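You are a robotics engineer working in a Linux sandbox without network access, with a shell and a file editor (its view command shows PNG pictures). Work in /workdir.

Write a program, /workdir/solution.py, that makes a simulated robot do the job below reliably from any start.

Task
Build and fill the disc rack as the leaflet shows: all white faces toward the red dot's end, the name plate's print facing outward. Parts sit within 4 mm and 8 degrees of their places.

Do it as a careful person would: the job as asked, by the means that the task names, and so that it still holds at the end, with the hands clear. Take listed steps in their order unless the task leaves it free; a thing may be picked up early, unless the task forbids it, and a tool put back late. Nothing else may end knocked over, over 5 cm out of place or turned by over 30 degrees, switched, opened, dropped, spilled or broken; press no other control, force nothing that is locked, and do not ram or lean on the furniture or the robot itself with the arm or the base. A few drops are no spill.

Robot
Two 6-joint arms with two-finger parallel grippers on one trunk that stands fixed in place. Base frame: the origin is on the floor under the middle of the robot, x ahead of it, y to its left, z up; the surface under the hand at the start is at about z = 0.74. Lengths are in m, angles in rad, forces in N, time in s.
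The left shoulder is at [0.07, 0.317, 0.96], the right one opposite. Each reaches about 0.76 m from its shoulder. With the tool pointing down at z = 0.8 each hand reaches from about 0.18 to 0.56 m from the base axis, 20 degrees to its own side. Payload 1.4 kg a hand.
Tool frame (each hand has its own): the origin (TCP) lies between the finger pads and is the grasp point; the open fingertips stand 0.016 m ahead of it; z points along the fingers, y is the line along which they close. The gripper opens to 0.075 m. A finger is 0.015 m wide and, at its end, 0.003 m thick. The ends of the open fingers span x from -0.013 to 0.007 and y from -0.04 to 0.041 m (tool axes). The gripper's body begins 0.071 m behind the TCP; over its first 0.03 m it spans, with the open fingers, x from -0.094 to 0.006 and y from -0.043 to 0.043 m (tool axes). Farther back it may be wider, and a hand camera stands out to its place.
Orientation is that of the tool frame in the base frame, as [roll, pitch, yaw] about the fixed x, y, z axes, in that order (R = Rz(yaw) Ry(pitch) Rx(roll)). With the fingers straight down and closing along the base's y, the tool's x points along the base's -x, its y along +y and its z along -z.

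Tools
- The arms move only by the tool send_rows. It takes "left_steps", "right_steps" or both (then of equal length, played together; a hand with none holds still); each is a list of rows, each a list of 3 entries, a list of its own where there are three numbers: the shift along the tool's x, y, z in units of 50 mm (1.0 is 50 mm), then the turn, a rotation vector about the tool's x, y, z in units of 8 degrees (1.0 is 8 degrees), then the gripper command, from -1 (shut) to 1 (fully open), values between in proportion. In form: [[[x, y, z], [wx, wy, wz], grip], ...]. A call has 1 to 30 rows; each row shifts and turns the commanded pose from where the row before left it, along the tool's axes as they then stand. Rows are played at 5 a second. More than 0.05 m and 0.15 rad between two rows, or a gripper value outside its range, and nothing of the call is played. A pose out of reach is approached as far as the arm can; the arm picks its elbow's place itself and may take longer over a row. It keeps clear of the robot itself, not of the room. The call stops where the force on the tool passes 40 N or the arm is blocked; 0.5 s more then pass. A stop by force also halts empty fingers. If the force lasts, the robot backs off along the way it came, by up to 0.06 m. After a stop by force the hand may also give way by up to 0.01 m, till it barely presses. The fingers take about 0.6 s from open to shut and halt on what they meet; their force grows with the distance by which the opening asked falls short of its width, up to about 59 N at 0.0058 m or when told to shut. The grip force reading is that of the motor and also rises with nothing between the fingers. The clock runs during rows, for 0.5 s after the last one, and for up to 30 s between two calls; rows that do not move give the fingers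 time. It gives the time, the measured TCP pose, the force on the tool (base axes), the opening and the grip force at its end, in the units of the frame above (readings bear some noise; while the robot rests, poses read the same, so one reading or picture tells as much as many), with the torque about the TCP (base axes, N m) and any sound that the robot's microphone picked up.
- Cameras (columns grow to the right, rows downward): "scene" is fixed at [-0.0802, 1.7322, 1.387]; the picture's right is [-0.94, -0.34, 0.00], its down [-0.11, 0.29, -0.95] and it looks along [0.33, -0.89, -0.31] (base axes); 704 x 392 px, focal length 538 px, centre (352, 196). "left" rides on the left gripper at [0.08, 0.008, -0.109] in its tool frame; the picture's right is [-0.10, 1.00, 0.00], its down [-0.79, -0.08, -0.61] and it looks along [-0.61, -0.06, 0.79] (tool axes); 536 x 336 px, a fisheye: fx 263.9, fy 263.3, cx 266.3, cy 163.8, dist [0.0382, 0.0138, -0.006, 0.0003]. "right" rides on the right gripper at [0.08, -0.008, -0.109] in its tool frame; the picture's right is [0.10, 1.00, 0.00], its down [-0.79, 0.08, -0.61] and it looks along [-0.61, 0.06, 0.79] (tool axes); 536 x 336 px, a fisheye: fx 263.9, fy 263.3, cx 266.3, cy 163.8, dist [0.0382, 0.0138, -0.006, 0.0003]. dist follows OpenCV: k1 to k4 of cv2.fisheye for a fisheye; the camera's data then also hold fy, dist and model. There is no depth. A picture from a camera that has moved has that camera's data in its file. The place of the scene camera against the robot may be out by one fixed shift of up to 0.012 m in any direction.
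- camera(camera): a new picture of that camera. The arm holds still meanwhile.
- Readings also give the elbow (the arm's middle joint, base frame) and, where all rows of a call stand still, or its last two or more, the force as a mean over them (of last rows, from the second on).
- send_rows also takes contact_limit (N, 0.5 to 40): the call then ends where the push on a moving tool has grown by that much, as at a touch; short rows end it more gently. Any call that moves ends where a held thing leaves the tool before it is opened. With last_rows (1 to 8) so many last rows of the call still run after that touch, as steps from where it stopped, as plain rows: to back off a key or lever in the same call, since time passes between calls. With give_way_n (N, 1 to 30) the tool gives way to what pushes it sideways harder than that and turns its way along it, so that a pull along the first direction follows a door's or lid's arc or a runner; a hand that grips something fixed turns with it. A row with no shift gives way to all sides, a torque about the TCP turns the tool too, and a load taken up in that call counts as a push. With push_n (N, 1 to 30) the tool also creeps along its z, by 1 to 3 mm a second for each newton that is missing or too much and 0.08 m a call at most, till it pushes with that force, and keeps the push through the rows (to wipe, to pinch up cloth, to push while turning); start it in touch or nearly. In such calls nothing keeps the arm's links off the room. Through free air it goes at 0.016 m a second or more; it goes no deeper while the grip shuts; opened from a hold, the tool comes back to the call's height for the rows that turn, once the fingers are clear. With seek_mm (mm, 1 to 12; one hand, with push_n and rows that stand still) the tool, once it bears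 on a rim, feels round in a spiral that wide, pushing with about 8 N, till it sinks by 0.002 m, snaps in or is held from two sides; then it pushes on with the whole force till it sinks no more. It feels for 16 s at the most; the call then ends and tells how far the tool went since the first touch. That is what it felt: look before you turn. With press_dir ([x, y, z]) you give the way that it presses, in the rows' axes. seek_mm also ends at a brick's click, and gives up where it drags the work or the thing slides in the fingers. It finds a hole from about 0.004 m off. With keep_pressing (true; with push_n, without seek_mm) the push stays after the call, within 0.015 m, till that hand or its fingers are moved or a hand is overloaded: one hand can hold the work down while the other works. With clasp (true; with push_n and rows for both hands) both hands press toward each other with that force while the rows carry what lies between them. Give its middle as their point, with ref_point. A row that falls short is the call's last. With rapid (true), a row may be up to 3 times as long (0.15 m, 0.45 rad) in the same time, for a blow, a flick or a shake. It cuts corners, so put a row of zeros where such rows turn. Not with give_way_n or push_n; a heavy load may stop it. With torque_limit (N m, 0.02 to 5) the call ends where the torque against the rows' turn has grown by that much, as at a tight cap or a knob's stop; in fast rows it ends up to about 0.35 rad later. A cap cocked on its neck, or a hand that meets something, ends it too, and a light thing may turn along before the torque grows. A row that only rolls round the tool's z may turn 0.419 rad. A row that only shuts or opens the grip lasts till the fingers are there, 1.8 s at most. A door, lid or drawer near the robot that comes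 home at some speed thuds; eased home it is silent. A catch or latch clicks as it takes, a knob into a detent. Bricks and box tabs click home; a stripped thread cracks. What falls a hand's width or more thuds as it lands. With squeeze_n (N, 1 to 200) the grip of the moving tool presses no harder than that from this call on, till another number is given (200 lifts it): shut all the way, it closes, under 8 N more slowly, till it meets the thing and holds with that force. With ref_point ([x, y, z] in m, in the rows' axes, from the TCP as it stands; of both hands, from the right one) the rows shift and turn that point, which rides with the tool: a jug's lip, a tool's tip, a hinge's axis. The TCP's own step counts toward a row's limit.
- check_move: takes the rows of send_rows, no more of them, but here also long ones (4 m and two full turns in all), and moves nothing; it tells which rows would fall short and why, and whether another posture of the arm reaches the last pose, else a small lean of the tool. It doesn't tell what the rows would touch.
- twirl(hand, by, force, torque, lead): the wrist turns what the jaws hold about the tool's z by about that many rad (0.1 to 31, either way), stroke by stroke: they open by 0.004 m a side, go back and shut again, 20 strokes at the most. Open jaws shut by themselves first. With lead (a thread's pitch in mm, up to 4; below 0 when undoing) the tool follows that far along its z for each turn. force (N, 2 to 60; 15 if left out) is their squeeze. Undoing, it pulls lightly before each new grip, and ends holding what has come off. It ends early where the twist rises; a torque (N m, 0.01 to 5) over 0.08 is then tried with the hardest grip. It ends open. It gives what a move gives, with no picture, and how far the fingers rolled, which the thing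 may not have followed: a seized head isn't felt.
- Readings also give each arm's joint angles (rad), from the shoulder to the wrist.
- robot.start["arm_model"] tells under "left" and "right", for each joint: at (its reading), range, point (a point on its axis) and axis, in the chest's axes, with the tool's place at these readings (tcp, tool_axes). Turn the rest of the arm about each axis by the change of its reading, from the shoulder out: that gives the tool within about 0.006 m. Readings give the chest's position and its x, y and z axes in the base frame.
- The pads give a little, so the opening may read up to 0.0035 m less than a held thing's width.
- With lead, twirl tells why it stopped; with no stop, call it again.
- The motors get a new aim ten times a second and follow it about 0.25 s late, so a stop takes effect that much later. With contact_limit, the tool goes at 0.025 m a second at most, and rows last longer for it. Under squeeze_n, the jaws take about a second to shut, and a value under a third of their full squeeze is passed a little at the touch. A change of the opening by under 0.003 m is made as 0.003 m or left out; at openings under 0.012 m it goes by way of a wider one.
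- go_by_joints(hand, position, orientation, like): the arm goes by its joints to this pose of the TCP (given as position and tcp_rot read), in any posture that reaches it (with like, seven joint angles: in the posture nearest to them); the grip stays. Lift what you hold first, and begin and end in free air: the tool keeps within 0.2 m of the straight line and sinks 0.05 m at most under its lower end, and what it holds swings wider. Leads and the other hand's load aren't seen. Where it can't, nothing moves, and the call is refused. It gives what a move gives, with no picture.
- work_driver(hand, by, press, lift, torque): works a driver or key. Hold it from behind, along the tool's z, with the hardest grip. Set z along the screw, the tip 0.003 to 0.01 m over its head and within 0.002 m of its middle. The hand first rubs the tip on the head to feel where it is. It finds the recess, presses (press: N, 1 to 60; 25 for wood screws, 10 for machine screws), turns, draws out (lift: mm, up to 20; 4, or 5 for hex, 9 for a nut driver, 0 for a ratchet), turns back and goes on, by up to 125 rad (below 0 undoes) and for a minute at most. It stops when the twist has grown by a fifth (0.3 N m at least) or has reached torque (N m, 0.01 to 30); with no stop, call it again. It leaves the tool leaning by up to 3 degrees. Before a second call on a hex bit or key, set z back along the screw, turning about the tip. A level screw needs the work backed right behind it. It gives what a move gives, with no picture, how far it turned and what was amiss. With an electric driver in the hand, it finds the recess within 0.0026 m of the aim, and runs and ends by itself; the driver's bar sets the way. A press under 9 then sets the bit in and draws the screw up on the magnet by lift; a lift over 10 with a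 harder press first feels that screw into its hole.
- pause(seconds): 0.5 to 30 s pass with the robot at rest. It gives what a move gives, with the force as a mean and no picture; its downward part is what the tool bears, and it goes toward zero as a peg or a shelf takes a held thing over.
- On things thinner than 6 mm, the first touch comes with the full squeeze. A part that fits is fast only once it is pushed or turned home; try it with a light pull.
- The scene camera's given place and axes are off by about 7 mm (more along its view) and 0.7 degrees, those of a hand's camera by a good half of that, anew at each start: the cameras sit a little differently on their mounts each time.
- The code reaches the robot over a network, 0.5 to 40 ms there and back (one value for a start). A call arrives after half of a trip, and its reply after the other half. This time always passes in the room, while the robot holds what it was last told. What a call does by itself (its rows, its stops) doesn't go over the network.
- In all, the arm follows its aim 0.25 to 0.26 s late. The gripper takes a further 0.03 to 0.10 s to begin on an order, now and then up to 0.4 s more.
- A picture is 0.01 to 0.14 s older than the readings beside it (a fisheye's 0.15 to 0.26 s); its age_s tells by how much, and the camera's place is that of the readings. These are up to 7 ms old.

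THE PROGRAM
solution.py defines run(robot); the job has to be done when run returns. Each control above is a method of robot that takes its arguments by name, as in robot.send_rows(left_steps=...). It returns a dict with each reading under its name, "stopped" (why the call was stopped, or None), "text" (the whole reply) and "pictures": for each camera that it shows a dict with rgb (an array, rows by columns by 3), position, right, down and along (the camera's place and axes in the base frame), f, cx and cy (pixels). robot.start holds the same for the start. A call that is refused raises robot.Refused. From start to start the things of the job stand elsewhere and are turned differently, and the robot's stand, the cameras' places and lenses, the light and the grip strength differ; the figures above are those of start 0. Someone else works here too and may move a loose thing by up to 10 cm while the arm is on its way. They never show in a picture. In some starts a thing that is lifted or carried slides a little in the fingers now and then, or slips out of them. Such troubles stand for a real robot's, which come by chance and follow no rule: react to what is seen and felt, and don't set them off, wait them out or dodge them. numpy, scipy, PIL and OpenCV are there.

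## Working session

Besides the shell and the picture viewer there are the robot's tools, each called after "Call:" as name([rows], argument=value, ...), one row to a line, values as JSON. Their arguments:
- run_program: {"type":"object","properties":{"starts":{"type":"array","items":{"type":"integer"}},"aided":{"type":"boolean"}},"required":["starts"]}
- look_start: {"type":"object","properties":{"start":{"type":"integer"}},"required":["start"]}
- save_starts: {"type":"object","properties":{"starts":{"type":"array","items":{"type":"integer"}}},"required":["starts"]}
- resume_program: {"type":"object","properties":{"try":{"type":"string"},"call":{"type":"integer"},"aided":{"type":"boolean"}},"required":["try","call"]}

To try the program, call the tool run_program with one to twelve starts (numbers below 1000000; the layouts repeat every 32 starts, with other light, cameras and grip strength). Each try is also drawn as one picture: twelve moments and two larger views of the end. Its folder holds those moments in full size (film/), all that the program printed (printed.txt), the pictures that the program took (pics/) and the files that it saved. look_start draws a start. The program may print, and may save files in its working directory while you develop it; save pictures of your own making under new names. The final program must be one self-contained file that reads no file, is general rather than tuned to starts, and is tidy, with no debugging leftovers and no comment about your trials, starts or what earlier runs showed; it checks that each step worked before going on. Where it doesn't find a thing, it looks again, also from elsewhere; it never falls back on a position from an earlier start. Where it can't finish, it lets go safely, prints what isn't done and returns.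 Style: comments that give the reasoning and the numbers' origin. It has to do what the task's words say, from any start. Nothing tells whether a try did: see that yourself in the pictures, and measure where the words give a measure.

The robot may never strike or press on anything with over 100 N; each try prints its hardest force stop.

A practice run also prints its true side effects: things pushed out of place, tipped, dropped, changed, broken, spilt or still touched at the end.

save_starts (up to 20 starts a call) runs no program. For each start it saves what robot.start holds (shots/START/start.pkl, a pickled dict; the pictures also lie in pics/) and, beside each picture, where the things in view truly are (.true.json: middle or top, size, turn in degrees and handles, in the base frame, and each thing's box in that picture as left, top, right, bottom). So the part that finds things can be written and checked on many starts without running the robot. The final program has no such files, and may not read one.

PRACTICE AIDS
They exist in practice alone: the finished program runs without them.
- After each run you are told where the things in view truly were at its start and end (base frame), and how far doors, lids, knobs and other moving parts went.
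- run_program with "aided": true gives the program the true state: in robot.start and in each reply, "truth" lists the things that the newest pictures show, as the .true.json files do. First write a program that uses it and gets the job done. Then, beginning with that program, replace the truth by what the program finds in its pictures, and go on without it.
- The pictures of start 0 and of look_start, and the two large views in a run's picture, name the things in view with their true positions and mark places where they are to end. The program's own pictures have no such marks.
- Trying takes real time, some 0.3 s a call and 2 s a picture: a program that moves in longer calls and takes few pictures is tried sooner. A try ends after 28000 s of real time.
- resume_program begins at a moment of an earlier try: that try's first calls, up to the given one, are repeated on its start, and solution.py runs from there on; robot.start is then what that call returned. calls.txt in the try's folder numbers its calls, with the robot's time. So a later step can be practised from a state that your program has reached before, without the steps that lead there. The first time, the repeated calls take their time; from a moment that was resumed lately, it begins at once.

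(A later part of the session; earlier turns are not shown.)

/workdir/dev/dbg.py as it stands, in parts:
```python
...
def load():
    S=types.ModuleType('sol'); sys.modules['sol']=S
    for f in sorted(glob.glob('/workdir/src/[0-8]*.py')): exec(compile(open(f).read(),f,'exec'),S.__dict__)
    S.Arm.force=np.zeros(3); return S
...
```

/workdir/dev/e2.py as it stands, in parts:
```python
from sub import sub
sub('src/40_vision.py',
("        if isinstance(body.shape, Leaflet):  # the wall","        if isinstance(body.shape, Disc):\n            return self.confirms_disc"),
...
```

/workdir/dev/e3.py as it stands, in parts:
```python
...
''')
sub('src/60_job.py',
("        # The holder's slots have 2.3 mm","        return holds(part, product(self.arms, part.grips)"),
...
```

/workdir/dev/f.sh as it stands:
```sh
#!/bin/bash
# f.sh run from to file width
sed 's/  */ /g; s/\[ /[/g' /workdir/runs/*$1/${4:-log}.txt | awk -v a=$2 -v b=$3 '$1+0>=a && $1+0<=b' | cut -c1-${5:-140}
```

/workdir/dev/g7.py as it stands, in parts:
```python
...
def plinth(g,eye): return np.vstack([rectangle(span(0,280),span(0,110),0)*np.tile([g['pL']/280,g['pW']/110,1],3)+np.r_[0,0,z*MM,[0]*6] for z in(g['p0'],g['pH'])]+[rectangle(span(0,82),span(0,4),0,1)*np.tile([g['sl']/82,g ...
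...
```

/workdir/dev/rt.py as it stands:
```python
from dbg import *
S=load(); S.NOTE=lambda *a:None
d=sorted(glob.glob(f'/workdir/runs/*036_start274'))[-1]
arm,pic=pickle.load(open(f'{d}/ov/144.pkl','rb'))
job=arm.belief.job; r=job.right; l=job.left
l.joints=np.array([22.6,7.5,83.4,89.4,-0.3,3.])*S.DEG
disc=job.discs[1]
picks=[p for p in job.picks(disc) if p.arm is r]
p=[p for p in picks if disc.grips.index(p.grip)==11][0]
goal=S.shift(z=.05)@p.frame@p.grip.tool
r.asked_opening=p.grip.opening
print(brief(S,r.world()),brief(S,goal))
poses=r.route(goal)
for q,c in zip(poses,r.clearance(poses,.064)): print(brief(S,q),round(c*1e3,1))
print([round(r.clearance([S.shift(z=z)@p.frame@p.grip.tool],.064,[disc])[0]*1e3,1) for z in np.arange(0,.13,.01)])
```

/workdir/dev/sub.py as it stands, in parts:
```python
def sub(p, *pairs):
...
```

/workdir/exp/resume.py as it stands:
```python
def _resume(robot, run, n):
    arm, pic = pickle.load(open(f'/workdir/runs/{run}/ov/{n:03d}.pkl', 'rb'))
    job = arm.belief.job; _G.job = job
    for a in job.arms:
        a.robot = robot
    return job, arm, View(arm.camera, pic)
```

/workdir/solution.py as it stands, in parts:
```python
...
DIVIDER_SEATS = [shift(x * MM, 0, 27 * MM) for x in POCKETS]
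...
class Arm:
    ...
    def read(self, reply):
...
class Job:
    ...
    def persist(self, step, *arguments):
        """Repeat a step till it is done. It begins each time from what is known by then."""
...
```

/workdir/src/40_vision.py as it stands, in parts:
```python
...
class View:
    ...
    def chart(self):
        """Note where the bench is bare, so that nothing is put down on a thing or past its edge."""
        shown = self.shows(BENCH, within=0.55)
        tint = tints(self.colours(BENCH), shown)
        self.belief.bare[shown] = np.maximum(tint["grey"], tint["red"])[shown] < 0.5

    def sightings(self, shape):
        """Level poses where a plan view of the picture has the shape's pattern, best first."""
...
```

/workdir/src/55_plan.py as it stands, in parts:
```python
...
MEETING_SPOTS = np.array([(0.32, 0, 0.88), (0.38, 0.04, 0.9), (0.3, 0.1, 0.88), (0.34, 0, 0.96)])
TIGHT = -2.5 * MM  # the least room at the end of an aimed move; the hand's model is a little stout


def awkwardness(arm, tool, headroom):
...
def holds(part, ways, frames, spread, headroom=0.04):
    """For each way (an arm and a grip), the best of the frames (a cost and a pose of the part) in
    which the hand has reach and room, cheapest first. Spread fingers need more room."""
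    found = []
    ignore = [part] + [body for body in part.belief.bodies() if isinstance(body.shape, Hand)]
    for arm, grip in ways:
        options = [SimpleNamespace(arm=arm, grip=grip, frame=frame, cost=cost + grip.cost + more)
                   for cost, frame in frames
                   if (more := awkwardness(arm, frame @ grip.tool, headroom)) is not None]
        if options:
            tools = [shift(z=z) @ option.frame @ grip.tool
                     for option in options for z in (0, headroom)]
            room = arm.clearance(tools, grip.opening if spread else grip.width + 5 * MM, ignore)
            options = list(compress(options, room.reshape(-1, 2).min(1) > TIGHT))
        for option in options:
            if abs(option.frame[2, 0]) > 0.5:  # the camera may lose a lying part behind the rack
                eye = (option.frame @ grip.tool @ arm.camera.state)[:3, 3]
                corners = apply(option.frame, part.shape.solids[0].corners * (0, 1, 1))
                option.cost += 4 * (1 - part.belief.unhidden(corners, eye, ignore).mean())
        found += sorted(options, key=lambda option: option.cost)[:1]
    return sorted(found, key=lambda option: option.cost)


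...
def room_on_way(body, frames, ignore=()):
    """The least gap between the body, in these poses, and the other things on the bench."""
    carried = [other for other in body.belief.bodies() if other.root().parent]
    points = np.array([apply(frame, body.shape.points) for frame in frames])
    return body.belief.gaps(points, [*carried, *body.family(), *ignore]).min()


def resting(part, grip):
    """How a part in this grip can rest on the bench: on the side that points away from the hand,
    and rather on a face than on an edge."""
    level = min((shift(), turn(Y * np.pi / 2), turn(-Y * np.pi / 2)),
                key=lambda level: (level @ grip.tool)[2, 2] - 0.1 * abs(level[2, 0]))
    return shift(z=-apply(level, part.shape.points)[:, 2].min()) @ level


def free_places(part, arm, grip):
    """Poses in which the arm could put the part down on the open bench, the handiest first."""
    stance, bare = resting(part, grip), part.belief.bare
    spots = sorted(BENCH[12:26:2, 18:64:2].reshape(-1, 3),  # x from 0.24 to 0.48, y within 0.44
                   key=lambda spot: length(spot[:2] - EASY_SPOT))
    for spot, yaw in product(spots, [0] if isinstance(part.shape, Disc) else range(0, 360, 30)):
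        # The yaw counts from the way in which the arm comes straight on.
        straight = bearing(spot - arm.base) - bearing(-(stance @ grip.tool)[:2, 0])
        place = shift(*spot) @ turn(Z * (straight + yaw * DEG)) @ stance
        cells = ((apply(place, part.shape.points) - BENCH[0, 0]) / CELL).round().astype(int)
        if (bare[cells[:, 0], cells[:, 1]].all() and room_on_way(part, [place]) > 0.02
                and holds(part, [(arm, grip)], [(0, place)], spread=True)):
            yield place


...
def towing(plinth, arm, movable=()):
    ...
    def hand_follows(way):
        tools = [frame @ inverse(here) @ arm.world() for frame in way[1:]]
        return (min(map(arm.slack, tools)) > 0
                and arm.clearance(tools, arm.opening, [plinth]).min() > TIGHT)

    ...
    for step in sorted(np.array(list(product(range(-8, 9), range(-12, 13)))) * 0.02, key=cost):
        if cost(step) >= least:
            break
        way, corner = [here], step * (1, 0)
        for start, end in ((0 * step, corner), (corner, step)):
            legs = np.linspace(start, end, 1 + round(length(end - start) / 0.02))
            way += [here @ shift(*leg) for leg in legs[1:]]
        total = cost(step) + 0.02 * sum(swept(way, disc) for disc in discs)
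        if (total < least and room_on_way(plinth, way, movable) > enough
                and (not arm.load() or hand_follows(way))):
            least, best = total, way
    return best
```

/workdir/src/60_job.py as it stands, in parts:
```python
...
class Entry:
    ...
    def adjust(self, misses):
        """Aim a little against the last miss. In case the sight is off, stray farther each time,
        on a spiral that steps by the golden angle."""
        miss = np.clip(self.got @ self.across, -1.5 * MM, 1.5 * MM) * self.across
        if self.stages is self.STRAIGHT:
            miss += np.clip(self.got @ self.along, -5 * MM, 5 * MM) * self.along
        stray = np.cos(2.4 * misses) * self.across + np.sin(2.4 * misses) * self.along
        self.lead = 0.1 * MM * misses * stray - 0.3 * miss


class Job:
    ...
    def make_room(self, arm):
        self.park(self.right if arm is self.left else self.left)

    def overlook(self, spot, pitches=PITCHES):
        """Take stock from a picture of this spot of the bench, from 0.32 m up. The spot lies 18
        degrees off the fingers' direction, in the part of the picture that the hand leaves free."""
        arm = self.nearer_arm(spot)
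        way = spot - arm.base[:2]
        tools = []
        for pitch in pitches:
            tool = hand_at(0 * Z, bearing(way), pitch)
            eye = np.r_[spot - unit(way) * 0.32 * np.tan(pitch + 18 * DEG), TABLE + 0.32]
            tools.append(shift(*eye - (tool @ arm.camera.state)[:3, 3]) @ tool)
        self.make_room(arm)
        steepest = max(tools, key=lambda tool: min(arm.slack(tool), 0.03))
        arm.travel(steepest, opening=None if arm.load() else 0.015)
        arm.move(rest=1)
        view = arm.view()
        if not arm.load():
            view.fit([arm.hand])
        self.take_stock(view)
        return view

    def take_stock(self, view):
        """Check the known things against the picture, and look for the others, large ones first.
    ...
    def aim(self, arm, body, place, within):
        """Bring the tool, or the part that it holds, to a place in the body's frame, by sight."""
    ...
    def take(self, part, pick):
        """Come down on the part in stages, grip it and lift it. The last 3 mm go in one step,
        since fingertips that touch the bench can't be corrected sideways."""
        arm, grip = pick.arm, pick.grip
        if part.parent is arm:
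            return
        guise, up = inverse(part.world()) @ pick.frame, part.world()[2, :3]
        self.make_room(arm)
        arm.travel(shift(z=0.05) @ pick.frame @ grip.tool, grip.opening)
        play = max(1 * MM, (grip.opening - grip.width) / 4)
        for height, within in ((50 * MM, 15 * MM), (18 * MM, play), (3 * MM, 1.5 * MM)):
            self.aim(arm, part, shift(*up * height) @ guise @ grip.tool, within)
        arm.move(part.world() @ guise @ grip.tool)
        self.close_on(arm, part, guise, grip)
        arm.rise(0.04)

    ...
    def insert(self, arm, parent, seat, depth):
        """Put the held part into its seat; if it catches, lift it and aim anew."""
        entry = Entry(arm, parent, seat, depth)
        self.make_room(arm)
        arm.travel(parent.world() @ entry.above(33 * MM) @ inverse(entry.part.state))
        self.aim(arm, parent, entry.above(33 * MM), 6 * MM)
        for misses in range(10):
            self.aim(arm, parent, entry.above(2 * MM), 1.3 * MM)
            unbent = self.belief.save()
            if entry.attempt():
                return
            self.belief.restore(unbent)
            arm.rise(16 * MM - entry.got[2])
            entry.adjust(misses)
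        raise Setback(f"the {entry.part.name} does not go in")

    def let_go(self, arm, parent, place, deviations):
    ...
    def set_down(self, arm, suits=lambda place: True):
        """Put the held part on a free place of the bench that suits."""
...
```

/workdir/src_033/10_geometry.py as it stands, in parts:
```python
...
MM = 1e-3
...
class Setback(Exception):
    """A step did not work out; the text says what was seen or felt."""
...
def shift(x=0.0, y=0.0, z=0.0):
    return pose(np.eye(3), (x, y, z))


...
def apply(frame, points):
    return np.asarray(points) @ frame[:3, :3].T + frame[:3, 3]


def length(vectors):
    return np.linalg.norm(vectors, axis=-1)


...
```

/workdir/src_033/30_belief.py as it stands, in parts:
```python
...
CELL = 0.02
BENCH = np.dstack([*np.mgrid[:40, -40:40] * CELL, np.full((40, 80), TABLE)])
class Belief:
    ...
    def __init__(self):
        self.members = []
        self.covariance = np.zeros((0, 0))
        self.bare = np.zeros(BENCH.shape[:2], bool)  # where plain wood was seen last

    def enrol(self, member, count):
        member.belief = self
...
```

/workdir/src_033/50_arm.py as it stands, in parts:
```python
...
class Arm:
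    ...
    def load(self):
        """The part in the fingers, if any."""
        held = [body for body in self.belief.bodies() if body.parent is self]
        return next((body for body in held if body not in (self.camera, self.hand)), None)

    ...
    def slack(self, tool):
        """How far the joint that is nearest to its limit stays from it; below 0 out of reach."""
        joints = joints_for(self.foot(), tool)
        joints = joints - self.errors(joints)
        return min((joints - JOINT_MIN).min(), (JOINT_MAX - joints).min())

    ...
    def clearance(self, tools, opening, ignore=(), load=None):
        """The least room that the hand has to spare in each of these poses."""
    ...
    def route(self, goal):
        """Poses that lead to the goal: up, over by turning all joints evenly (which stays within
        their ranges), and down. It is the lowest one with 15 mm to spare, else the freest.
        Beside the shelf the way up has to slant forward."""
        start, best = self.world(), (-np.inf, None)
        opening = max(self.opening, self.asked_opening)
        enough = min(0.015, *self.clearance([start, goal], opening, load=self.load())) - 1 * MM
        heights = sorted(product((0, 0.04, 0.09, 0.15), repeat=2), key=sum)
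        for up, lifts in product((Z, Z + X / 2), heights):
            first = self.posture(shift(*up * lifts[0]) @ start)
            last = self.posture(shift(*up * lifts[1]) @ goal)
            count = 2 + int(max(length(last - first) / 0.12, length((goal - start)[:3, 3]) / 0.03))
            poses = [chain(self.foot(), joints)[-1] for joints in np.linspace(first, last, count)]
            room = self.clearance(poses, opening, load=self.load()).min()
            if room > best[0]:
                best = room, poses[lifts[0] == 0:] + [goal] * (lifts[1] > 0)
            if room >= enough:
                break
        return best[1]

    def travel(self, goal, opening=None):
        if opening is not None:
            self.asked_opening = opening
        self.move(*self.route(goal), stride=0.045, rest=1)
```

```bash
cd /workdir; cp -r src src_036; cd dev; cat sub.py; python3 - <<'E'
from sub import sub
sub('src/50_arm.py',
'''        their ranges), and down. It is the lowest one with 15 mm to spare, else the freest.
        Beside the shelf the way up has to slant forward."""
''','''        their ranges), and down. It is the lowest one with 15 mm to spare, else the freest; less
        will do only right over an end that has less. Beside the shelf the way up slants forward."""
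''',
'''        enough = min(0.015, *self.clearance([start, goal], opening, load=self.load())) - 1 * MM
''','''        ends = np.array([start, goal])
        at_ends = self.clearance(ends, opening, load=self.load())
''',
'''            room = self.clearance(poses, opening, load=self.load()).min()
            if room > best[0]:
                best = room, poses[lifts[0] == 0:] + [goal] * (lifts[1] > 0)
            if room >= enough:
                break
''','''            aside = length((np.array(poses)[:, None] - ends)[..., :2, 3])
            enough = (at_ends + 0.4 * aside).min(1, initial=0.015) - 1 * MM
            spare = (self.clearance(poses, opening, load=self.load()) - enough).min()
            if spare > best[0]:
                best = spare, poses[lifts[0] == 0:] + [goal] * (lifts[1] > 0)
            if spare >= 0:
                break
''')
sub('src/55_plan.py',
'''            options = list(compress(options, room.reshape(-1, 2).min(1) > TIGHT))
''','''            for option, overhead in zip(options, room[1::2]):
                option.cost += 40 * max(0, ROOMY - overhead)
            options = list(compress(options, room.reshape(-1, 2).min(1) > TIGHT))
''',
'''TIGHT = -2.5 * MM  # the least room at the end of an aimed move; the hand's model is a little stout
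''','''TIGHT = -2.5 * MM  # the least room at the end of an aimed move; the hand's model is a little stout
ROOMY = 10 * MM  # enough for a move that is not aimed yet, as the arm comes to rest up to 1 cm off
''',
'''        if (total < least and room_on_way(plinth, way, movable) > enough
                and (not arm.load() or hand_follows(way))):
''','''        if (total < least and room_on_way(plinth, way, movable) > enough
                and plinth.belief.floor[cells_under(plinth, way[-1])].mean() < 0.15
                and (not arm.load() or hand_follows(way))):
''',
'''        cells = ((apply(place, part.shape.points) - BENCH[0, 0]) / CELL).round().astype(int)
        if (bare[cells[:, 0], cells[:, 1]].all() and room_on_way(part, [place]) > 0.02
''','''        if (bare[cells_under(part, place)].all() and room_on_way(part, [place]) > 0.02
''',
'''def resting(part, grip):
''','''def cells_under(body, place):
    """The index into BENCH of the cells that the body covers in this place."""
    cells = (apply(place, body.shape.points) - BENCH[0, 0])[:, :2] / CELL
    return tuple(np.clip(cells.round().astype(int), 0, np.subtract(BENCH.shape[:2], 1)).T)


def resting(part, grip):
''')
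sub('src/30_belief.py',
'''        self.bare = np.zeros(BENCH.shape[:2], bool)  # where plain wood was seen last
''','''        self.bare = np.zeros(BENCH.shape[:2], bool)  # where plain wood was seen last
        self.floor = self.bare.copy()  # where grey was: the floor, or else some unknown thing
''')
sub('src/40_vision.py',
'''        self.belief.bare[shown] = np.maximum(tint["grey"], tint["red"])[shown] < 0.5
''','''        self.belief.bare[shown] = np.maximum(tint["grey"], tint["red"])[shown] < 0.5
        self.belief.floor[shown] = tint["grey"][shown] >= 0.5
''')
sub('src/60_job.py',
'''        on a spiral that steps by the golden angle."""
''','''        on a spiral that steps by the golden angle. A slab that sits askew in the fingers, which
        hardly shows edge-on, catches with its high corner; so the tilt grows too."""
        self.tilt *= 1.06
''',
'''        since fingertips that touch the bench can't be corrected sideways."""
''','''        since fingertips that touch the bench can't be corrected sideways. Beside something tall
        the first stage lies higher, and the aim is finer."""
''',
'''        self.make_room(arm)
        arm.travel(shift(z=0.05) @ pick.frame @ grip.tool, grip.opening)
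        play = max(1 * MM, (grip.opening - grip.width) / 4)
        for height, within in ((50 * MM, 15 * MM), (18 * MM, play), (3 * MM, 1.5 * MM)):
            self.aim(arm, part, shift(*up * height) @ guise @ grip.tool, within)
''','''        self.make_room(arm)
        heights = np.arange(0.05, 0.14, 0.02)
        tools = [shift(z=height) @ pick.frame @ grip.tool for height in heights]
        rooms = arm.clearance(tools, grip.opening)
        in_reach = np.array([arm.slack(tool) > 0 for tool in tools])
        first = (in_reach + np.minimum(rooms, ROOMY) - 0.05 * heights).argmax()
        arm.travel(tools[first], grip.opening)
        play, beside = max(1 * MM, (grip.opening - grip.width) / 4), max(2 * MM, rooms[0])
        for height, within in ((heights[first], 15 * MM), (18 * MM, play), (3 * MM, 1.5 * MM)):
            self.aim(arm, part, shift(*up * height) @ guise @ grip.tool, min(within, beside))
''',
'''        """Put the held part into its seat; if it catches, lift it and aim anew."""
''','''        """Put the held part into its seat; if it catches, lift it and aim anew. After ten misses
        the grip is in doubt, so the part is set down for a new one (but no disc: it would roll)."""
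''',
'''        raise Setback(f"the {entry.part.name} does not go in")
''','''        if entry.part not in self.discs:
            self.set_down(arm)
        raise Setback(f"the {entry.part.name} does not go in")
''')
E
cd ..; ./build.sh; awk 'length>100' src/[0-8]*.py | grep -v NOTE; cd dev; python3 rt.py | tail -8
```

```text
def sub(p, *pairs):
    p='/workdir/'+p; s=open(p).read()
    for a,b in zip(pairs[::2],pairs[1::2]):
        if isinstance(a,tuple):
            assert s.count(a[0])==1,(p,a[0],s.count(a[0]))
            i=s.index(a[0]); j=s.index(a[1],i) if a[1] else len(s); s=s[:i]+b+s[j:]
        else:
            assert s.count(a)==1,(p,a,s.count(a)); s=s.replace(a,b)
    open(p,'w').write(s)
2058 solution.py
[ 336.9 -153.5  891.   -85.8  149.5   10.7] 30.0
[ 326.6 -126.7  882.2  -95.8  142.7   11.9] 30.0
[ 313.7 -100.7  873.5 -105.2  135.1   13.2] 30.0
[ 298.1  -75.7  864.9 -114.   126.9   14.5] 30.0
[ 280.1  -51.9  856.5 -122.3  118.2   15.8] 22.2
[ 259.6  -29.7  848.3 -129.9  109.    17.1] 13.5
[ 259.6  -29.7  808.3 -129.9  109.    17.1] 13.5
[np.float64(0.0), np.float64(2.0), np.float64(4.3), np.float64(8.5), np.float64(13.5), np.float64(13.5), np.float64(13.5), np.float64(13.5), np.float64(13.5), np.float64(13.5), np.float64(13.7), np.float64(18.5), np.float64(21.4)]
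```

```bash
cd /workdir/dev; cat ../exp/resume.py; cat ../build.sh; (timeout 550 python3 dry.py 18 28 26 0 1 2 3 > /tmp/d1.txt 2>&1 &  timeout 550 python3 dry.py 4 5 6 7 8 9 10 > /tmp/d2.txt 2>&1; wait); cat /tmp/d1.txt /tmp/d2.txt | grep -v "PLAN disc" | cut -c1-130
```

```text
def _resume(robot, run, n):
    arm, pic = pickle.load(open(f'/workdir/runs/{run}/ov/{n:03d}.pkl', 'rb'))
    job = arm.belief.job; _G.job = job
    for a in job.arms:
        a.robot = robot
    return job, arm, View(arm.camera, pic)
#!/bin/sh
# build.sh [final]: join the parts into solution.py; without "final" the logging hooks are appended
cd /workdir
if [ "$1" = final ]; then cat src/[0-8]*.py | grep -v '^ *NOTE(' > solution.py; else cat src/*.py > solution.py; fi
python3 -m py_compile solution.py && wc -l solution.py
    RELAY disc no. 1 right 0.11
    RELAY disc no. 3 right 0.12
    RELAY rail left 0.26
    PLAN rail left 0.93 left 1.6 13 13
    PULL [-0.12  0.2 ]
    PLAN divider no. 5 left 1.83 left 0.71 12 12
    route left  clear 0.019 slack -0.02 [ 0.384 -0.016  0.854] [0.64  0.145 0.84 ]
    DRAG disc no. 7 [ 0.21 -0.36]
    route right  clear -0.009 slack 0.56 [ 0.302 -0.401  0.976] [ 0.2   -0.386  0.798]
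    DRAG disc no. 7 [ 0.23 -0.32]
    RELAY name plate right 1.63
    PLAN name plate right 0.33 right 0.07 22 22
18 789s 212 pictures, cpu 119 
    PLAN rail right 0.63 right 0.14 5 5
    PLAN divider no. 1 left 0.81 right 0.45 37 9
    PLAN divider no. 2 left 0.84 right 0.39 37 8
    PLAN divider no. 3 left 0.93 right 0.32 45 21
    PLAN divider no. 4 right 0.93 right 0.65 11 11
    PLAN divider no. 5 left 1.07 right 0.3 38 8
    PLAN divider no. 6 left 0.85 right 0.21 37 7
    PLAN divider no. 7 left 0.87 right 0.17 37 7
    RELAY disc no. 2 right 0.17
    RELAY disc no. 4 right 0.12
    RELAY disc no. 3 right 0.18
    RELAY disc no. 5 right 0.11
    RELAY disc no. 6 right 0.13
Trying again, as no picture shows the disc no. 8.
Trying again, as no picture shows the disc no. 8.
Trying again, as no picture shows the disc no. 8.
Trying again, as no picture shows the disc no. 8.
Trying again, as no picture shows the disc no. 8.
Trying again, as no picture shows the disc no. 8.
Trying again, as no picture shows the disc no. 8.
Trying again, as no picture shows the disc no. 8.
Trying again, as no picture shows the disc no. 8.
Trying again, as no picture shows the disc no. 8.
Trying again, as no picture shows the disc no. 8.
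Giving up, as no picture shows the disc no. 8.
Not put in: disc no. 8, name plate.
28 2863s 617 pictures, cpu 82 
    RELAY rail left 2.31
    PLAN divider no. 1 left 2.53 left 0.09 6 6
    PLAN divider no. 5 left 2.89 left 0.11 5 5
26 659s 189 pictures, cpu 39 
    RELAY rail left 0.43
    PLAN name plate left 1.51 left 0.31 6 6
0 631s 186 pictures, cpu 32 
1 607s 184 pictures, cpu 26 
2 630s 185 pictures, cpu 25 
    PULL [ 0.   -0.04]
    DRAG disc no. 8 [0.7 0. ]
    DRAG disc no. 8 [ 0.68 -0.03]
3 667s 192 pictures, cpu 29 
    PULL [ 0.  -0.1]
    DRAG disc no. 8 [0.7  0.01]
    PLAN name plate left 1.56 left 0.35 22 22
4 642s 189 pictures, cpu 32 
    PLAN name plate left 1.75 left 0.52 21 21
5 620s 187 pictures, cpu 35 
    RELAY disc no. 3 left 0.12
    RELAY rail left 0.58
6 665s 191 pictures, cpu 40 
    DRAG name plate [0.6  0.52]
    PLAN name plate left 1.62 left 0.51 21 21
7 638s 188 pictures, cpu 36 
    PULL [-0.   -0.06]
    DRAG disc no. 7 [ 0.75 -0.23]
8 636s 188 pictures, cpu 33 
    RELAY rail left 2.59
    DRAG disc no. 7 [ 0.18 -0.04]
    DRAG disc no. 7 [ 0.19 -0.  ]
9 666s 192 pictures, cpu 50 
    RELAY rail left 0.51
    RELAY disc no. 8 left 1.34
10 681s 192 pictures, cpu 40 
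```

```bash
cd /workdir/dev; sed -i "s#glob.glob('/workdir/src/\[0-8\]\*.py')#glob.glob('/workdir/'+os.environ.get('SRC','src')+'/[0-8]*.py')#" dbg.py; grep -n SRC dbg.py; python3 - <<'E'
import pickle
K=pickle.load(open('discs.pkl','rb')); print(sorted(K), K[18])
K[28]=[(.546,-.423),(.262,-.083),(.44,-.359),(.439,-.46),(.423,-.576),(.337,-.459),(.554,-.504),(.288,-.538)]
K[18]=[(.433,-.152),(.258,-.027),(.351,-.343),(.468,-.331),(.243,-.231),(.196,-.359),(.284,-.389),(.513,-.416)]
pickle.dump(K,open('discs.pkl','wb'))
E
(SRC=src_036 timeout 550 python3 dry.py 18 > /tmp/d1.txt 2>&1 &  timeout 550 python3 dry.py 18 > /tmp/d2.txt 2>&1; wait); cat /tmp/d1.txt /tmp/d2.txt | cut -c1-130
```

```text
8:    for f in sorted(glob.glob('/workdir/'+os.environ.get('SRC','src')+'/[0-8]*.py')): exec(compile(open(f).read(),f,'exec'),S.__dict__)
[0, 3, 4, 6, 7, 8, 9, 10, 11, 12, 13, 17, 18, 19, 20] [array([ 0.44130791, -0.14916941]), array([ 0.2643389 , -0.02623009]), array([ 0.36208747, -0.34132108]), array([ 0.47812584, -0.32779179]), array([ 0.52258627, -0.41228925]), array([ 0.25343992, -0.23094315]), array([ 0.20631197, -0.35818842]), array([ 0.29498673, -0.38686291])]
    RELAY disc no. 1 right 0.13
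    RELAY disc no. 3 right 0.12
    RELAY rail left 0.26
    PLAN rail left 0.93 left 1.6 13 13
    PULL [-0.12  0.2 ]
    PLAN divider no. 5 left 1.83 left 0.71 12 12
    route left  clear 0.019 slack -0.02 [ 0.384 -0.016  0.854] [0.64  0.145 0.84 ]
    route right  clear -0.002 slack 0.42 [ 0.302 -0.401  0.976] [ 0.243 -0.233  0.808]
    DRAG disc no. 7 [ 0.2  -0.36]
    route right  clear -0.014 slack 0.58 [ 0.302 -0.401  0.976] [ 0.19  -0.387  0.798]
    DRAG disc no. 7 [ 0.22 -0.33]
    DRAG disc no. 7 [ 0.23 -0.29]
    RELAY name plate right 1.63
    PLAN name plate right 0.33 right 0.07 22 22
18 779s 209 pictures, cpu 132 
    RELAY disc no. 1 right 0.13
    RELAY disc no. 3 right 0.12
    RELAY rail left 0.26
    PLAN rail left 0.93 left 1.6 13 13
    PULL [-0.12  0.2 ]
    PLAN divider no. 5 left 1.83 left 0.71 12 12
    route left  clear 0.019 slack -0.02 [ 0.384 -0.016  0.854] [0.64  0.145 0.84 ]
    DRAG disc no. 7 [ 0.2  -0.36]
    route right  clear -0.009 slack 0.53 [ 0.302 -0.401  0.976] [ 0.197 -0.392  0.798]
    DRAG disc no. 7 [ 0.21 -0.32]
    DRAG disc no. 7 [ 0.23 -0.29]
    RELAY name plate right 1.63
    PLAN name plate right 0.33 right 0.07 22 22
18 781s 209 pictures, cpu 127 
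```

```bash
cd /workdir; ./build.sh; cat exp/resume.py >> solution.py; cat >> solution.py <<'E'

def _run(robot):
    job, arm, view = _resume(robot, '036_start348', 93)
    job.belief.floor = job.belief.bare & False
    for a in job.arms: a.read(robot.start)
    job.persist(job.advance, [job.dividers[5]], job.rail, DIVIDER_SEATS[5], 18 * MM)
E
sed -n 284,288p runs/036_start348/calls.txt
```

```text
2058 solution.py
284 422.2 s send_rows
285 423.1 s send_rows
286 423.2 s camera
287 424.9 s send_rows
288 425.8 s send_rows
```

Call:
resume_program(try="036_start348", call=286)

```text
start 348: the program ran to its end; ended at 506 s after 94 calls; force stops 0; side effects: none; picture: runs/037_start348/film.png
truly, at the start (base frame, m): rack plinth middle [0.494, -0.138, 0.761], turned -87.0 degrees; rack rail middle [0.287, -0.332, 0.764], turned 146.0 degrees; divider middle [0.427, 0.203, 0.767], turned -102.0 degrees; divider middle [0.419, 0.168, 0.767], turned -102.0 degrees; divider middle [0.412, 0.133, 0.767], turned -102.0 degrees; divider middle [0.404, 0.098, 0.767], turned -102.0 degrees; divider middle [0.491, 0.189, 0.767], turned -102.0 degrees; divider middle [0.484, 0.154, 0.767], turned -102.0 degrees; divider middle [0.476, 0.119, 0.767], turned -102.0 degrees; name plate middle [0.533, 0.125, 0.761], turned -102.0 degrees; show disc middle [0.263, -0.083, 0.745], turned 85.0 degrees; show disc middle [0.336, -0.457, 0.745], turned -80.0 degrees; show disc middle [0.287, -0.536, 0.745], turned 11.0 degrees; show disc middle [0.44, -0.359, 0.745], turned -94.0 degrees; show disc middle [0.438, -0.459, 0.745], turned -95.0 degrees; show disc middle [0.553, -0.504, 0.745], turned -3.0 degrees
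truly, at the end (base frame, m): rack plinth middle [0.494, -0.138, 0.761], turned -87.0 degrees; rack rail middle [0.512, -0.137, 0.792], turned 93.0 degrees; divider middle [0.509, -0.079, 0.795], turned -87.0 degrees; divider middle [0.51, -0.099, 0.795], turned -87.0 degrees; divider middle [0.511, -0.118, 0.795], turned -87.0 degrees; divider middle [0.512, -0.137, 0.795], turned -87.0 degrees; divider middle [0.513, -0.157, 0.795], turned -87.0 degrees; divider middle [0.514, -0.176, 0.795], turned 93.0 degrees; divider middle [0.476, 0.119, 0.767], turned -102.0 degrees; name plate middle [0.533, 0.125, 0.761], turned -102.0 degrees; show disc middle [0.263, -0.083, 0.745], turned 85.0 degrees; show disc middle [0.336, -0.457, 0.745], turned -80.0 degrees; show disc middle [0.287, -0.536, 0.745], turned 11.0 degrees; show disc middle [0.44, -0.359, 0.745], turned -94.0 degrees; show disc middle [0.438, -0.459, 0.745], turned -95.0 degrees; show disc middle [0.553, -0.504, 0.745], turned -3.0 degrees
robot 506s, real 107s, cpu 20s, 37 pictures
```

```bash
cd /workdir/dev; bash f.sh 037_start348 0 600 log 120 | grep -v aim; cd ..; ./build.sh
```

```text
0s c0 p0 PLAN divider no. 6 right 0 right 0.18 7 7 
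438s c17 p6 A divider no. 6 [0.29 6.06 -0.46] [-13.27 0.25 -0.09] [-0.5 0.7 1.2] pli:0.82 div:0.80
439s c19 p7 R divider no. 6 [0.49 5.9 -2.26] [-13.05 0.34 0.18] [2.8 1. 6.3] pli:0.81 div:0.80
443s c24 p9 A divider no. 6 [-0.59 4.76 -1.2 ] [-13.9 -0.29 0.09] [1.9 0.7 1.9] pli:0.81 div:0.91
455s c38 p14 A divider no. 6 [0.21 3.7 -0.35] [-14.61 -0.07 -0.16] [0. 0.5 2.1] pli:0.81 div:0.90
456s c40 p15 R divider no. 6 [0.28 3.6 -2.04] [-14.1 0.03 -0.06] [-7.1 -2.1 4.3] pli:0.82 div:0.81
462s c47 p18 A divider no. 6 [-0.66 3.94 -1.2 ] [-16.05 -0.17 0.23] [0. 0.2 2.6] pli:0.83 div:0.90
467s c53 p20 A divider no. 6 [-0.58 4.3 -1.67] [-16.63 -0.13 0.11] [0.4 1.9 2.4] pli:0.82 div:0.93
472s c58 p22 A divider no. 6 [-0.45 4.99 -0.98] [-16.98 -0.13 -0.08] [-1.2 -1.3 0.9] pli:0.84 div:0.90
473s c60 p23 R divider no. 6 [-0.69 7.11 -3.32] [-17.72 -0.21 -0.12] [3.5 0.6 6.2] pli:0.83 div:0.96
476s c62 p24 B divider no. 6 [-0.41 5.59 2.75] [-1.67 0.79 -0.33] [-4.6 -0.5 16.5] pli:0.81 div:0.85
483s c70 p27 A divider no. 6 [-0.04 4.75 -0.63] [-18.25 -0.06 0.13] [-0.1 -0.4 2.1] pli:0.84 div:0.79
484s c72 p28 R divider no. 6 [0.29 4.01 -3.23] [-17.88 0.12 0.11] [-4.7 -1.6 1.9] pli:0.84 div:0.65
488s c74 p29 B divider no. 6 [0.05 2.83 4.44] [-1.17 -0.11 -0.43] [-5.6 -0.2 16. ] pli:0.82 div:0.91
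493s c80 p31 A divider no. 6 [0.26 3.51 -0.93] [-19.62 0.18 -0.07] [-0.7 0.1 2.2] pli:0.84 div:0.85
495s c82 p32 R divider no. 6 [-0.06 2.49 -5.31] [-18.67 0.21 0.11] [-5.2 -2. 1.3] pli:0.85 div:0.85
498s c84 p33 B divider no. 6 [-0.12 -2.11 -8.46] [0.72 -0.02 -0.23] [0.6 0.5 1. ] pli:0.81 div:0.88
500s c86 p34 C divider no. 6 [-0.1 -2.23 -14.06] [0.54 -0.1 -0.29] [4.9 2.4 6.8] pli:0.79 div:0.81
501s c88 p35 C divider no. 6 [-0.03 -2.07 -14.48] [0.21 -0.16 -0.15] [1.4 0.5 11.7] pli:0.79 div:0.89
502s c90 p36 C divider no. 6 [0.09 -2.02 -14.64] [0.13 -0.21 0.1 ] [2.2 0.1 15.6] pli:0.79 div:0.85
506s c94 p37 SEATED divider no. 6 0.68 True pli:0.79 pli:0.00
2058 solution.py
```

Call:
run_program(starts=[370,380,402,412,434,444])

```text
start 370: the program ran to its end; ended at 1507 s after 1066 calls; force stops 0; side effects: none; picture: runs/038_start370/film.png
truly, at the start (base frame, m): rack plinth middle [0.625, -0.082, 0.761], turned 46.0 degrees; rack rail middle [0.445, -0.042, 0.764], turned -136.0 degrees; divider middle [0.6, 0.188, 0.767], turned -136.0 degrees; divider middle [0.574, 0.163, 0.767], turned -136.0 degrees; divider middle [0.548, 0.138, 0.767], turned -136.0 degrees; divider middle [0.522, 0.113, 0.767], turned -136.0 degrees; divider middle [0.646, 0.14, 0.767], turned -136.0 degrees; divider middle [0.62, 0.115, 0.767], turned -136.0 degrees; divider middle [0.594, 0.09, 0.767], turned -136.0 degrees; name plate middle [0.644, 0.064, 0.761], turned -136.0 degrees; show disc middle [0.286, -0.388, 0.745], turned -125.0 degrees; show disc middle [0.247, -0.232, 0.745], turned -151.0 degrees; show disc middle [0.261, -0.029, 0.745], turned 28.0 degrees; show disc middle [0.436, -0.153, 0.745], turned -134.0 degrees; show disc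 middle [0.354, -0.343, 0.745], turned -159.0 degrees; show disc middle [0.514, -0.416, 0.745], turned -131.0 degrees
truly, at the end (base frame, m): rack plinth middle [0.4, -0.028, 0.761], turned 46.0 degrees; rack rail middle [0.386, -0.016, 0.792], turned 46.0 degrees; divider middle [0.346, -0.058, 0.795], turned -134.0 degrees; divider middle [0.359, -0.044, 0.795], turned -134.0 degrees; divider middle [0.373, -0.03, 0.795], turned -134.0 degrees; divider middle [0.386, -0.016, 0.795], turned -134.0 degrees; divider middle [0.4, -0.002, 0.795], turned -134.0 degrees; divider middle [0.413, 0.012, 0.795], turned -134.0 degrees; divider middle [0.427, 0.026, 0.795], turned -134.0 degrees; name plate middle [0.43, -0.057, 0.774], turned 46.0 degrees; show disc middle [0.406, 0.005, 0.809], turned 136.0 degrees; show disc middle [0.367, -0.037, 0.809], turned 137.0 degrees; show disc middle [0.34, -0.065, 0.809], turned 136.0 degrees; show disc middle [0.353, -0.05, 0.809], turned -44.0 degrees; show disc middle [0.421, 0.02, 0.809], turned -44.0 degrees; show disc middle [0.434, 0.032, 0.809], turned 136.0 degrees
Trying again, as the rail has slipped out of the fingers.
Trying again, as the disc no. 1 is out of reach.
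Trying again, as the hand stays 85 mm off its aim at the disc no. 6.
Trying again, as the hand stays 83 mm off its aim at the disc no. 6.
Trying again, as the hand stays 81 mm off its aim at the disc no. 6.
Trying again, as the hand stays 79 mm off its aim at the disc no. 6.
Trying again, as the hand stays 77 mm off its aim at the disc no. 6.
robot 1507s, real 1517s, cpu 343s, 326 pictures

start 380: the program ran to its end; ended at 1274 s after 923 calls; force stops 0; side effects: none; picture: runs/038_start380/film.png
truly, at the start (base frame, m): rack plinth middle [0.494, -0.138, 0.761], turned -87.0 degrees; rack rail middle [0.287, -0.332, 0.764], turned 146.0 degrees; divider middle [0.427, 0.203, 0.767], turned -102.0 degrees; divider middle [0.419, 0.168, 0.767], turned -102.0 degrees; divider middle [0.412, 0.133, 0.767], turned -102.0 degrees; divider middle [0.404, 0.098, 0.767], turned -102.0 degrees; divider middle [0.491, 0.189, 0.767], turned -102.0 degrees; divider middle [0.484, 0.154, 0.767], turned -102.0 degrees; divider middle [0.476, 0.119, 0.767], turned -102.0 degrees; name plate middle [0.533, 0.125, 0.761], turned -102.0 degrees; show disc middle [0.263, -0.083, 0.745], turned 85.0 degrees; show disc middle [0.336, -0.457, 0.745], turned -80.0 degrees; show disc middle [0.287, -0.536, 0.745], turned 11.0 degrees; show disc middle [0.44, -0.359, 0.745], turned -94.0 degrees; show disc middle [0.438, -0.459, 0.745], turned -95.0 degrees; show disc middle [0.553, -0.504, 0.745], turned -3.0 degrees
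truly, at the end (base frame, m): rack plinth middle [0.494, -0.138, 0.761], turned -87.0 degrees; rack rail middle [0.512, -0.138, 0.792], turned 93.0 degrees; divider middle [0.509, -0.079, 0.795], turned -87.0 degrees; divider middle [0.51, -0.099, 0.795], turned -87.0 degrees; divider middle [0.512, -0.138, 0.795], turned -87.0 degrees; divider middle [0.512, -0.157, 0.795], turned -87.0 degrees; divider middle [0.514, -0.177, 0.795], turned -87.0 degrees; divider middle [0.514, -0.196, 0.795], turned -87.0 degrees; name plate middle [0.452, -0.14, 0.774], turned -87.0 degrees; show disc middle [0.508, -0.07, 0.809], turned -177.0 degrees; show disc middle [0.511, -0.108, 0.809], turned 3.0 degrees; show disc middle [0.511, -0.127, 0.809], turned 3.0 degrees; show disc middle [0.509, -0.089, 0.809], turned -177.0 degrees; show disc middle [0.511, -0.147, 0.809], turned -177.0 degrees; show disc middle [0.515, -0.206, 0.809], turned -177.0 degrees; show disc middle [0.513, -0.166, 0.809], turned 3.0 degrees
robot 1274s, real 1286s, cpu 223s, 290 pictures

start 402: the program ran to its end; ended at 1305 s after 872 calls; force stops 0; side effects: none; picture: runs/038_start402/film.png
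truly, at the start (base frame, m): rack plinth middle [0.625, -0.082, 0.761], turned 46.0 degrees; rack rail middle [0.445, -0.042, 0.764], turned -136.0 degrees; divider middle [0.6, 0.188, 0.767], turned -136.0 degrees; divider middle [0.574, 0.163, 0.767], turned -136.0 degrees; divider middle [0.548, 0.138, 0.767], turned -136.0 degrees; divider middle [0.522, 0.113, 0.767], turned -136.0 degrees; divider middle [0.646, 0.14, 0.767], turned -136.0 degrees; divider middle [0.62, 0.115, 0.767], turned -136.0 degrees; divider middle [0.594, 0.09, 0.767], turned -136.0 degrees; name plate middle [0.644, 0.064, 0.761], turned -136.0 degrees; show disc middle [0.286, -0.388, 0.745], turned -125.0 degrees; show disc middle [0.247, -0.232, 0.745], turned -151.0 degrees; show disc middle [0.261, -0.029, 0.745], turned 28.0 degrees; show disc middle [0.436, -0.153, 0.745], turned -134.0 degrees; show disc middle [0.354, -0.343, 0.745], turned -159.0 degrees; show disc middle [0.514, -0.416, 0.745], turned -131.0 degrees
truly, at the end (base frame, m): rack plinth middle [0.401, -0.03, 0.761], turned 46.0 degrees; rack rail middle [0.388, -0.017, 0.792], turned -134.0 degrees; divider middle [0.347, -0.059, 0.795], turned -134.0 degrees; divider middle [0.361, -0.045, 0.795], turned -134.0 degrees; divider middle [0.374, -0.03, 0.795], turned -134.0 degrees; divider middle [0.388, -0.017, 0.795], turned -134.0 degrees; divider middle [0.401, -0.003, 0.795], turned -134.0 degrees; divider middle [0.415, 0.011, 0.795], turned -134.0 degrees; divider middle [0.429, 0.025, 0.795], turned -134.0 degrees; name plate middle [0.431, -0.059, 0.774], turned 46.0 degrees; show disc middle [0.395, -0.01, 0.809], turned 136.0 degrees; show disc middle [0.368, -0.037, 0.809], turned 136.0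 degrees; show disc middle [0.34, -0.066, 0.809], turned 136.0 degrees; show disc middle [0.355, -0.052, 0.809], turned -44.0 degrees; show disc middle [0.408, 0.004, 0.809], turned -44.0 degrees; show disc middle [0.422, 0.018, 0.809], turned 136.0 degrees
Trying again, as the disc no. 6 is not where it was.
robot 1304s, real 1377s, cpu 322s, 279 pictures

start 412: the program ran to its end; ended at 1326 s after 934 calls; force stops 0; side effects: none; picture: runs/038_start412/film.png
truly, at the start (base frame, m): rack plinth middle [0.494, -0.138, 0.761], turned -87.0 degrees; rack rail middle [0.287, -0.332, 0.764], turned 146.0 degrees; divider middle [0.427, 0.203, 0.767], turned -102.0 degrees; divider middle [0.419, 0.168, 0.767], turned -102.0 degrees; divider middle [0.412, 0.133, 0.767], turned -102.0 degrees; divider middle [0.404, 0.098, 0.767], turned -102.0 degrees; divider middle [0.491, 0.189, 0.767], turned -102.0 degrees; divider middle [0.484, 0.154, 0.767], turned -102.0 degrees; divider middle [0.476, 0.119, 0.767], turned -102.0 degrees; name plate middle [0.533, 0.125, 0.761], turned -102.0 degrees; show disc middle [0.263, -0.083, 0.745], turned 85.0 degrees; show disc middle [0.336, -0.457, 0.745], turned -80.0 degrees; show disc middle [0.287, -0.536, 0.745], turned 11.0 degrees; show disc middle [0.44, -0.359, 0.745], turned -94.0 degrees; show disc middle [0.438, -0.459, 0.745], turned -95.0 degrees; show disc middle [0.553, -0.504, 0.745], turned -3.0 degrees
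truly, at the end (base frame, m): rack plinth middle [0.494, -0.138, 0.761], turned -87.0 degrees; rack rail middle [0.512, -0.137, 0.792], turned 93.0 degrees; divider middle [0.509, -0.079, 0.795], turned -87.0 degrees; divider middle [0.51, -0.098, 0.795], turned -87.0 degrees; divider middle [0.511, -0.118, 0.795], turned -87.0 degrees; divider middle [0.512, -0.137, 0.795], turned -87.0 degrees; divider middle [0.513, -0.157, 0.795], turned -87.0 degrees; divider middle [0.514, -0.176, 0.795], turned -87.0 degrees; divider middle [0.514, -0.195, 0.795], turned -87.0 degrees; name plate middle [0.453, -0.139, 0.774], turned -87.0 degrees; show disc middle [0.508, -0.069, 0.809], turned 3.0 degrees; show disc middle [0.511, -0.108, 0.809], turned 3.0 degrees; show disc middle [0.511, -0.128, 0.809], turned 3.0 degrees; show disc middle [0.51, -0.088, 0.809], turned -177.0 degrees; show disc middle [0.512, -0.147, 0.809], turned -177.0 degrees; show disc middle [0.514, -0.206, 0.809], turned -177.0 degrees
robot 1326s, real 1331s, cpu 239s, 290 pictures

start 434: the program ran to its end; ended at 1225 s after 807 calls; force stops 0; side effects: none; picture: runs/038_start434/film.png
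truly, at the start (base frame, m): rack plinth middle [0.625, -0.082, 0.761], turned 46.0 degrees; rack rail middle [0.445, -0.042, 0.764], turned -136.0 degrees; divider middle [0.6, 0.188, 0.767], turned -136.0 degrees; divider middle [0.574, 0.163, 0.767], turned -136.0 degrees; divider middle [0.548, 0.138, 0.767], turned -136.0 degrees; divider middle [0.522, 0.113, 0.767], turned -136.0 degrees; divider middle [0.646, 0.14, 0.767], turned -136.0 degrees; divider middle [0.62, 0.115, 0.767], turned -136.0 degrees; divider middle [0.594, 0.09, 0.767], turned -136.0 degrees; name plate middle [0.644, 0.064, 0.761], turned -136.0 degrees; show disc middle [0.286, -0.388, 0.745], turned -125.0 degrees; show disc middle [0.247, -0.232, 0.745], turned -151.0 degrees; show disc middle [0.261, -0.029, 0.745], turned 28.0 degrees; show disc middle [0.436, -0.153, 0.745], turned -134.0 degrees; show disc middle [0.354, -0.343, 0.745], turned -159.0 degrees; show disc middle [0.514, -0.416, 0.745], turned -131.0 degrees
truly, at the end (base frame, m): rack plinth middle [0.403, -0.026, 0.761], turned 45.0 degrees; rack rail middle [0.39, -0.013, 0.792], turned -135.0 degrees; divider middle [0.349, -0.055, 0.795], turned -135.0 degrees; divider middle [0.363, -0.041, 0.795], turned -135.0 degrees; divider middle [0.377, -0.027, 0.795], turned -135.0 degrees; divider middle [0.39, -0.013, 0.795], turned -135.0 degrees; divider middle [0.404, 0.001, 0.795], turned -135.0 degrees; divider middle [0.418, 0.015, 0.795], turned -135.0 degrees; divider middle [0.432, 0.028, 0.795], turned -135.0 degrees; name plate middle [0.433, -0.056, 0.774], turned 45.0 degrees; show disc middle [0.411, 0.008, 0.809], turned 135.0 degrees; show disc middle [0.37, -0.033, 0.809], turned 135.0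 degrees; show disc middle [0.343, -0.061, 0.809], turned 135.0 degrees; show disc middle [0.356, -0.047, 0.809], turned -44.0 degrees; show disc middle [0.425, 0.022, 0.809], turned -44.0 degrees; show disc middle [0.439, 0.035, 0.809], turned 135.0 degrees
robot 1225s, real 1278s, cpu 285s, 253 pictures

start 444: the program ran to its end; ended at 1330 s after 917 calls; force stops 0; side effects: none; picture: runs/038_start444/film.png
truly, at the start (base frame, m): rack plinth middle [0.494, -0.138, 0.761], turned -87.0 degrees; rack rail middle [0.287, -0.332, 0.764], turned 146.0 degrees; divider middle [0.427, 0.203, 0.767], turned -102.0 degrees; divider middle [0.419, 0.168, 0.767], turned -102.0 degrees; divider middle [0.412, 0.133, 0.767], turned -102.0 degrees; divider middle [0.404, 0.098, 0.767], turned -102.0 degrees; divider middle [0.491, 0.189, 0.767], turned -102.0 degrees; divider middle [0.484, 0.154, 0.767], turned -102.0 degrees; divider middle [0.476, 0.119, 0.767], turned -102.0 degrees; name plate middle [0.533, 0.125, 0.761], turned -102.0 degrees; show disc middle [0.263, -0.083, 0.745], turned 85.0 degrees; show disc middle [0.336, -0.457, 0.745], turned -80.0 degrees; show disc middle [0.287, -0.536, 0.745], turned 11.0 degrees; show disc middle [0.44, -0.359, 0.745], turned -94.0 degrees; show disc middle [0.438, -0.459, 0.745], turned -95.0 degrees; show disc middle [0.553, -0.504, 0.745], turned -3.0 degrees
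truly, at the end (base frame, m): rack plinth middle [0.494, -0.138, 0.761], turned -87.0 degrees; rack rail middle [0.512, -0.137, 0.792], turned 93.0 degrees; divider middle [0.509, -0.079, 0.795], turned -87.0 degrees; divider middle [0.511, -0.118, 0.795], turned -87.0 degrees; divider middle [0.512, -0.138, 0.795], turned -87.0 degrees; divider middle [0.513, -0.157, 0.795], turned -87.0 degrees; divider middle [0.514, -0.177, 0.795], turned -87.0 degrees; divider middle [0.514, -0.196, 0.795], turned -87.0 degrees; name plate middle [0.452, -0.14, 0.774], turned -87.0 degrees; show disc middle [0.508, -0.07, 0.809], turned 2.0 degrees; show disc middle [0.51, -0.107, 0.809], turned 3.0 degrees; show disc middle [0.512, -0.128, 0.809], turned -178.0 degrees; show disc middle [0.509, -0.089, 0.809], turned -177.0 degrees; show disc middle [0.513, -0.147, 0.809], turned 3.0 degrees; show disc middle [0.516, -0.205, 0.809], turned -177.0 degrees; show disc middle [0.513, -0.166, 0.809], turned 3.0 degrees
robot 1330s, real 1372s, cpu 267s, 284 pictures
```

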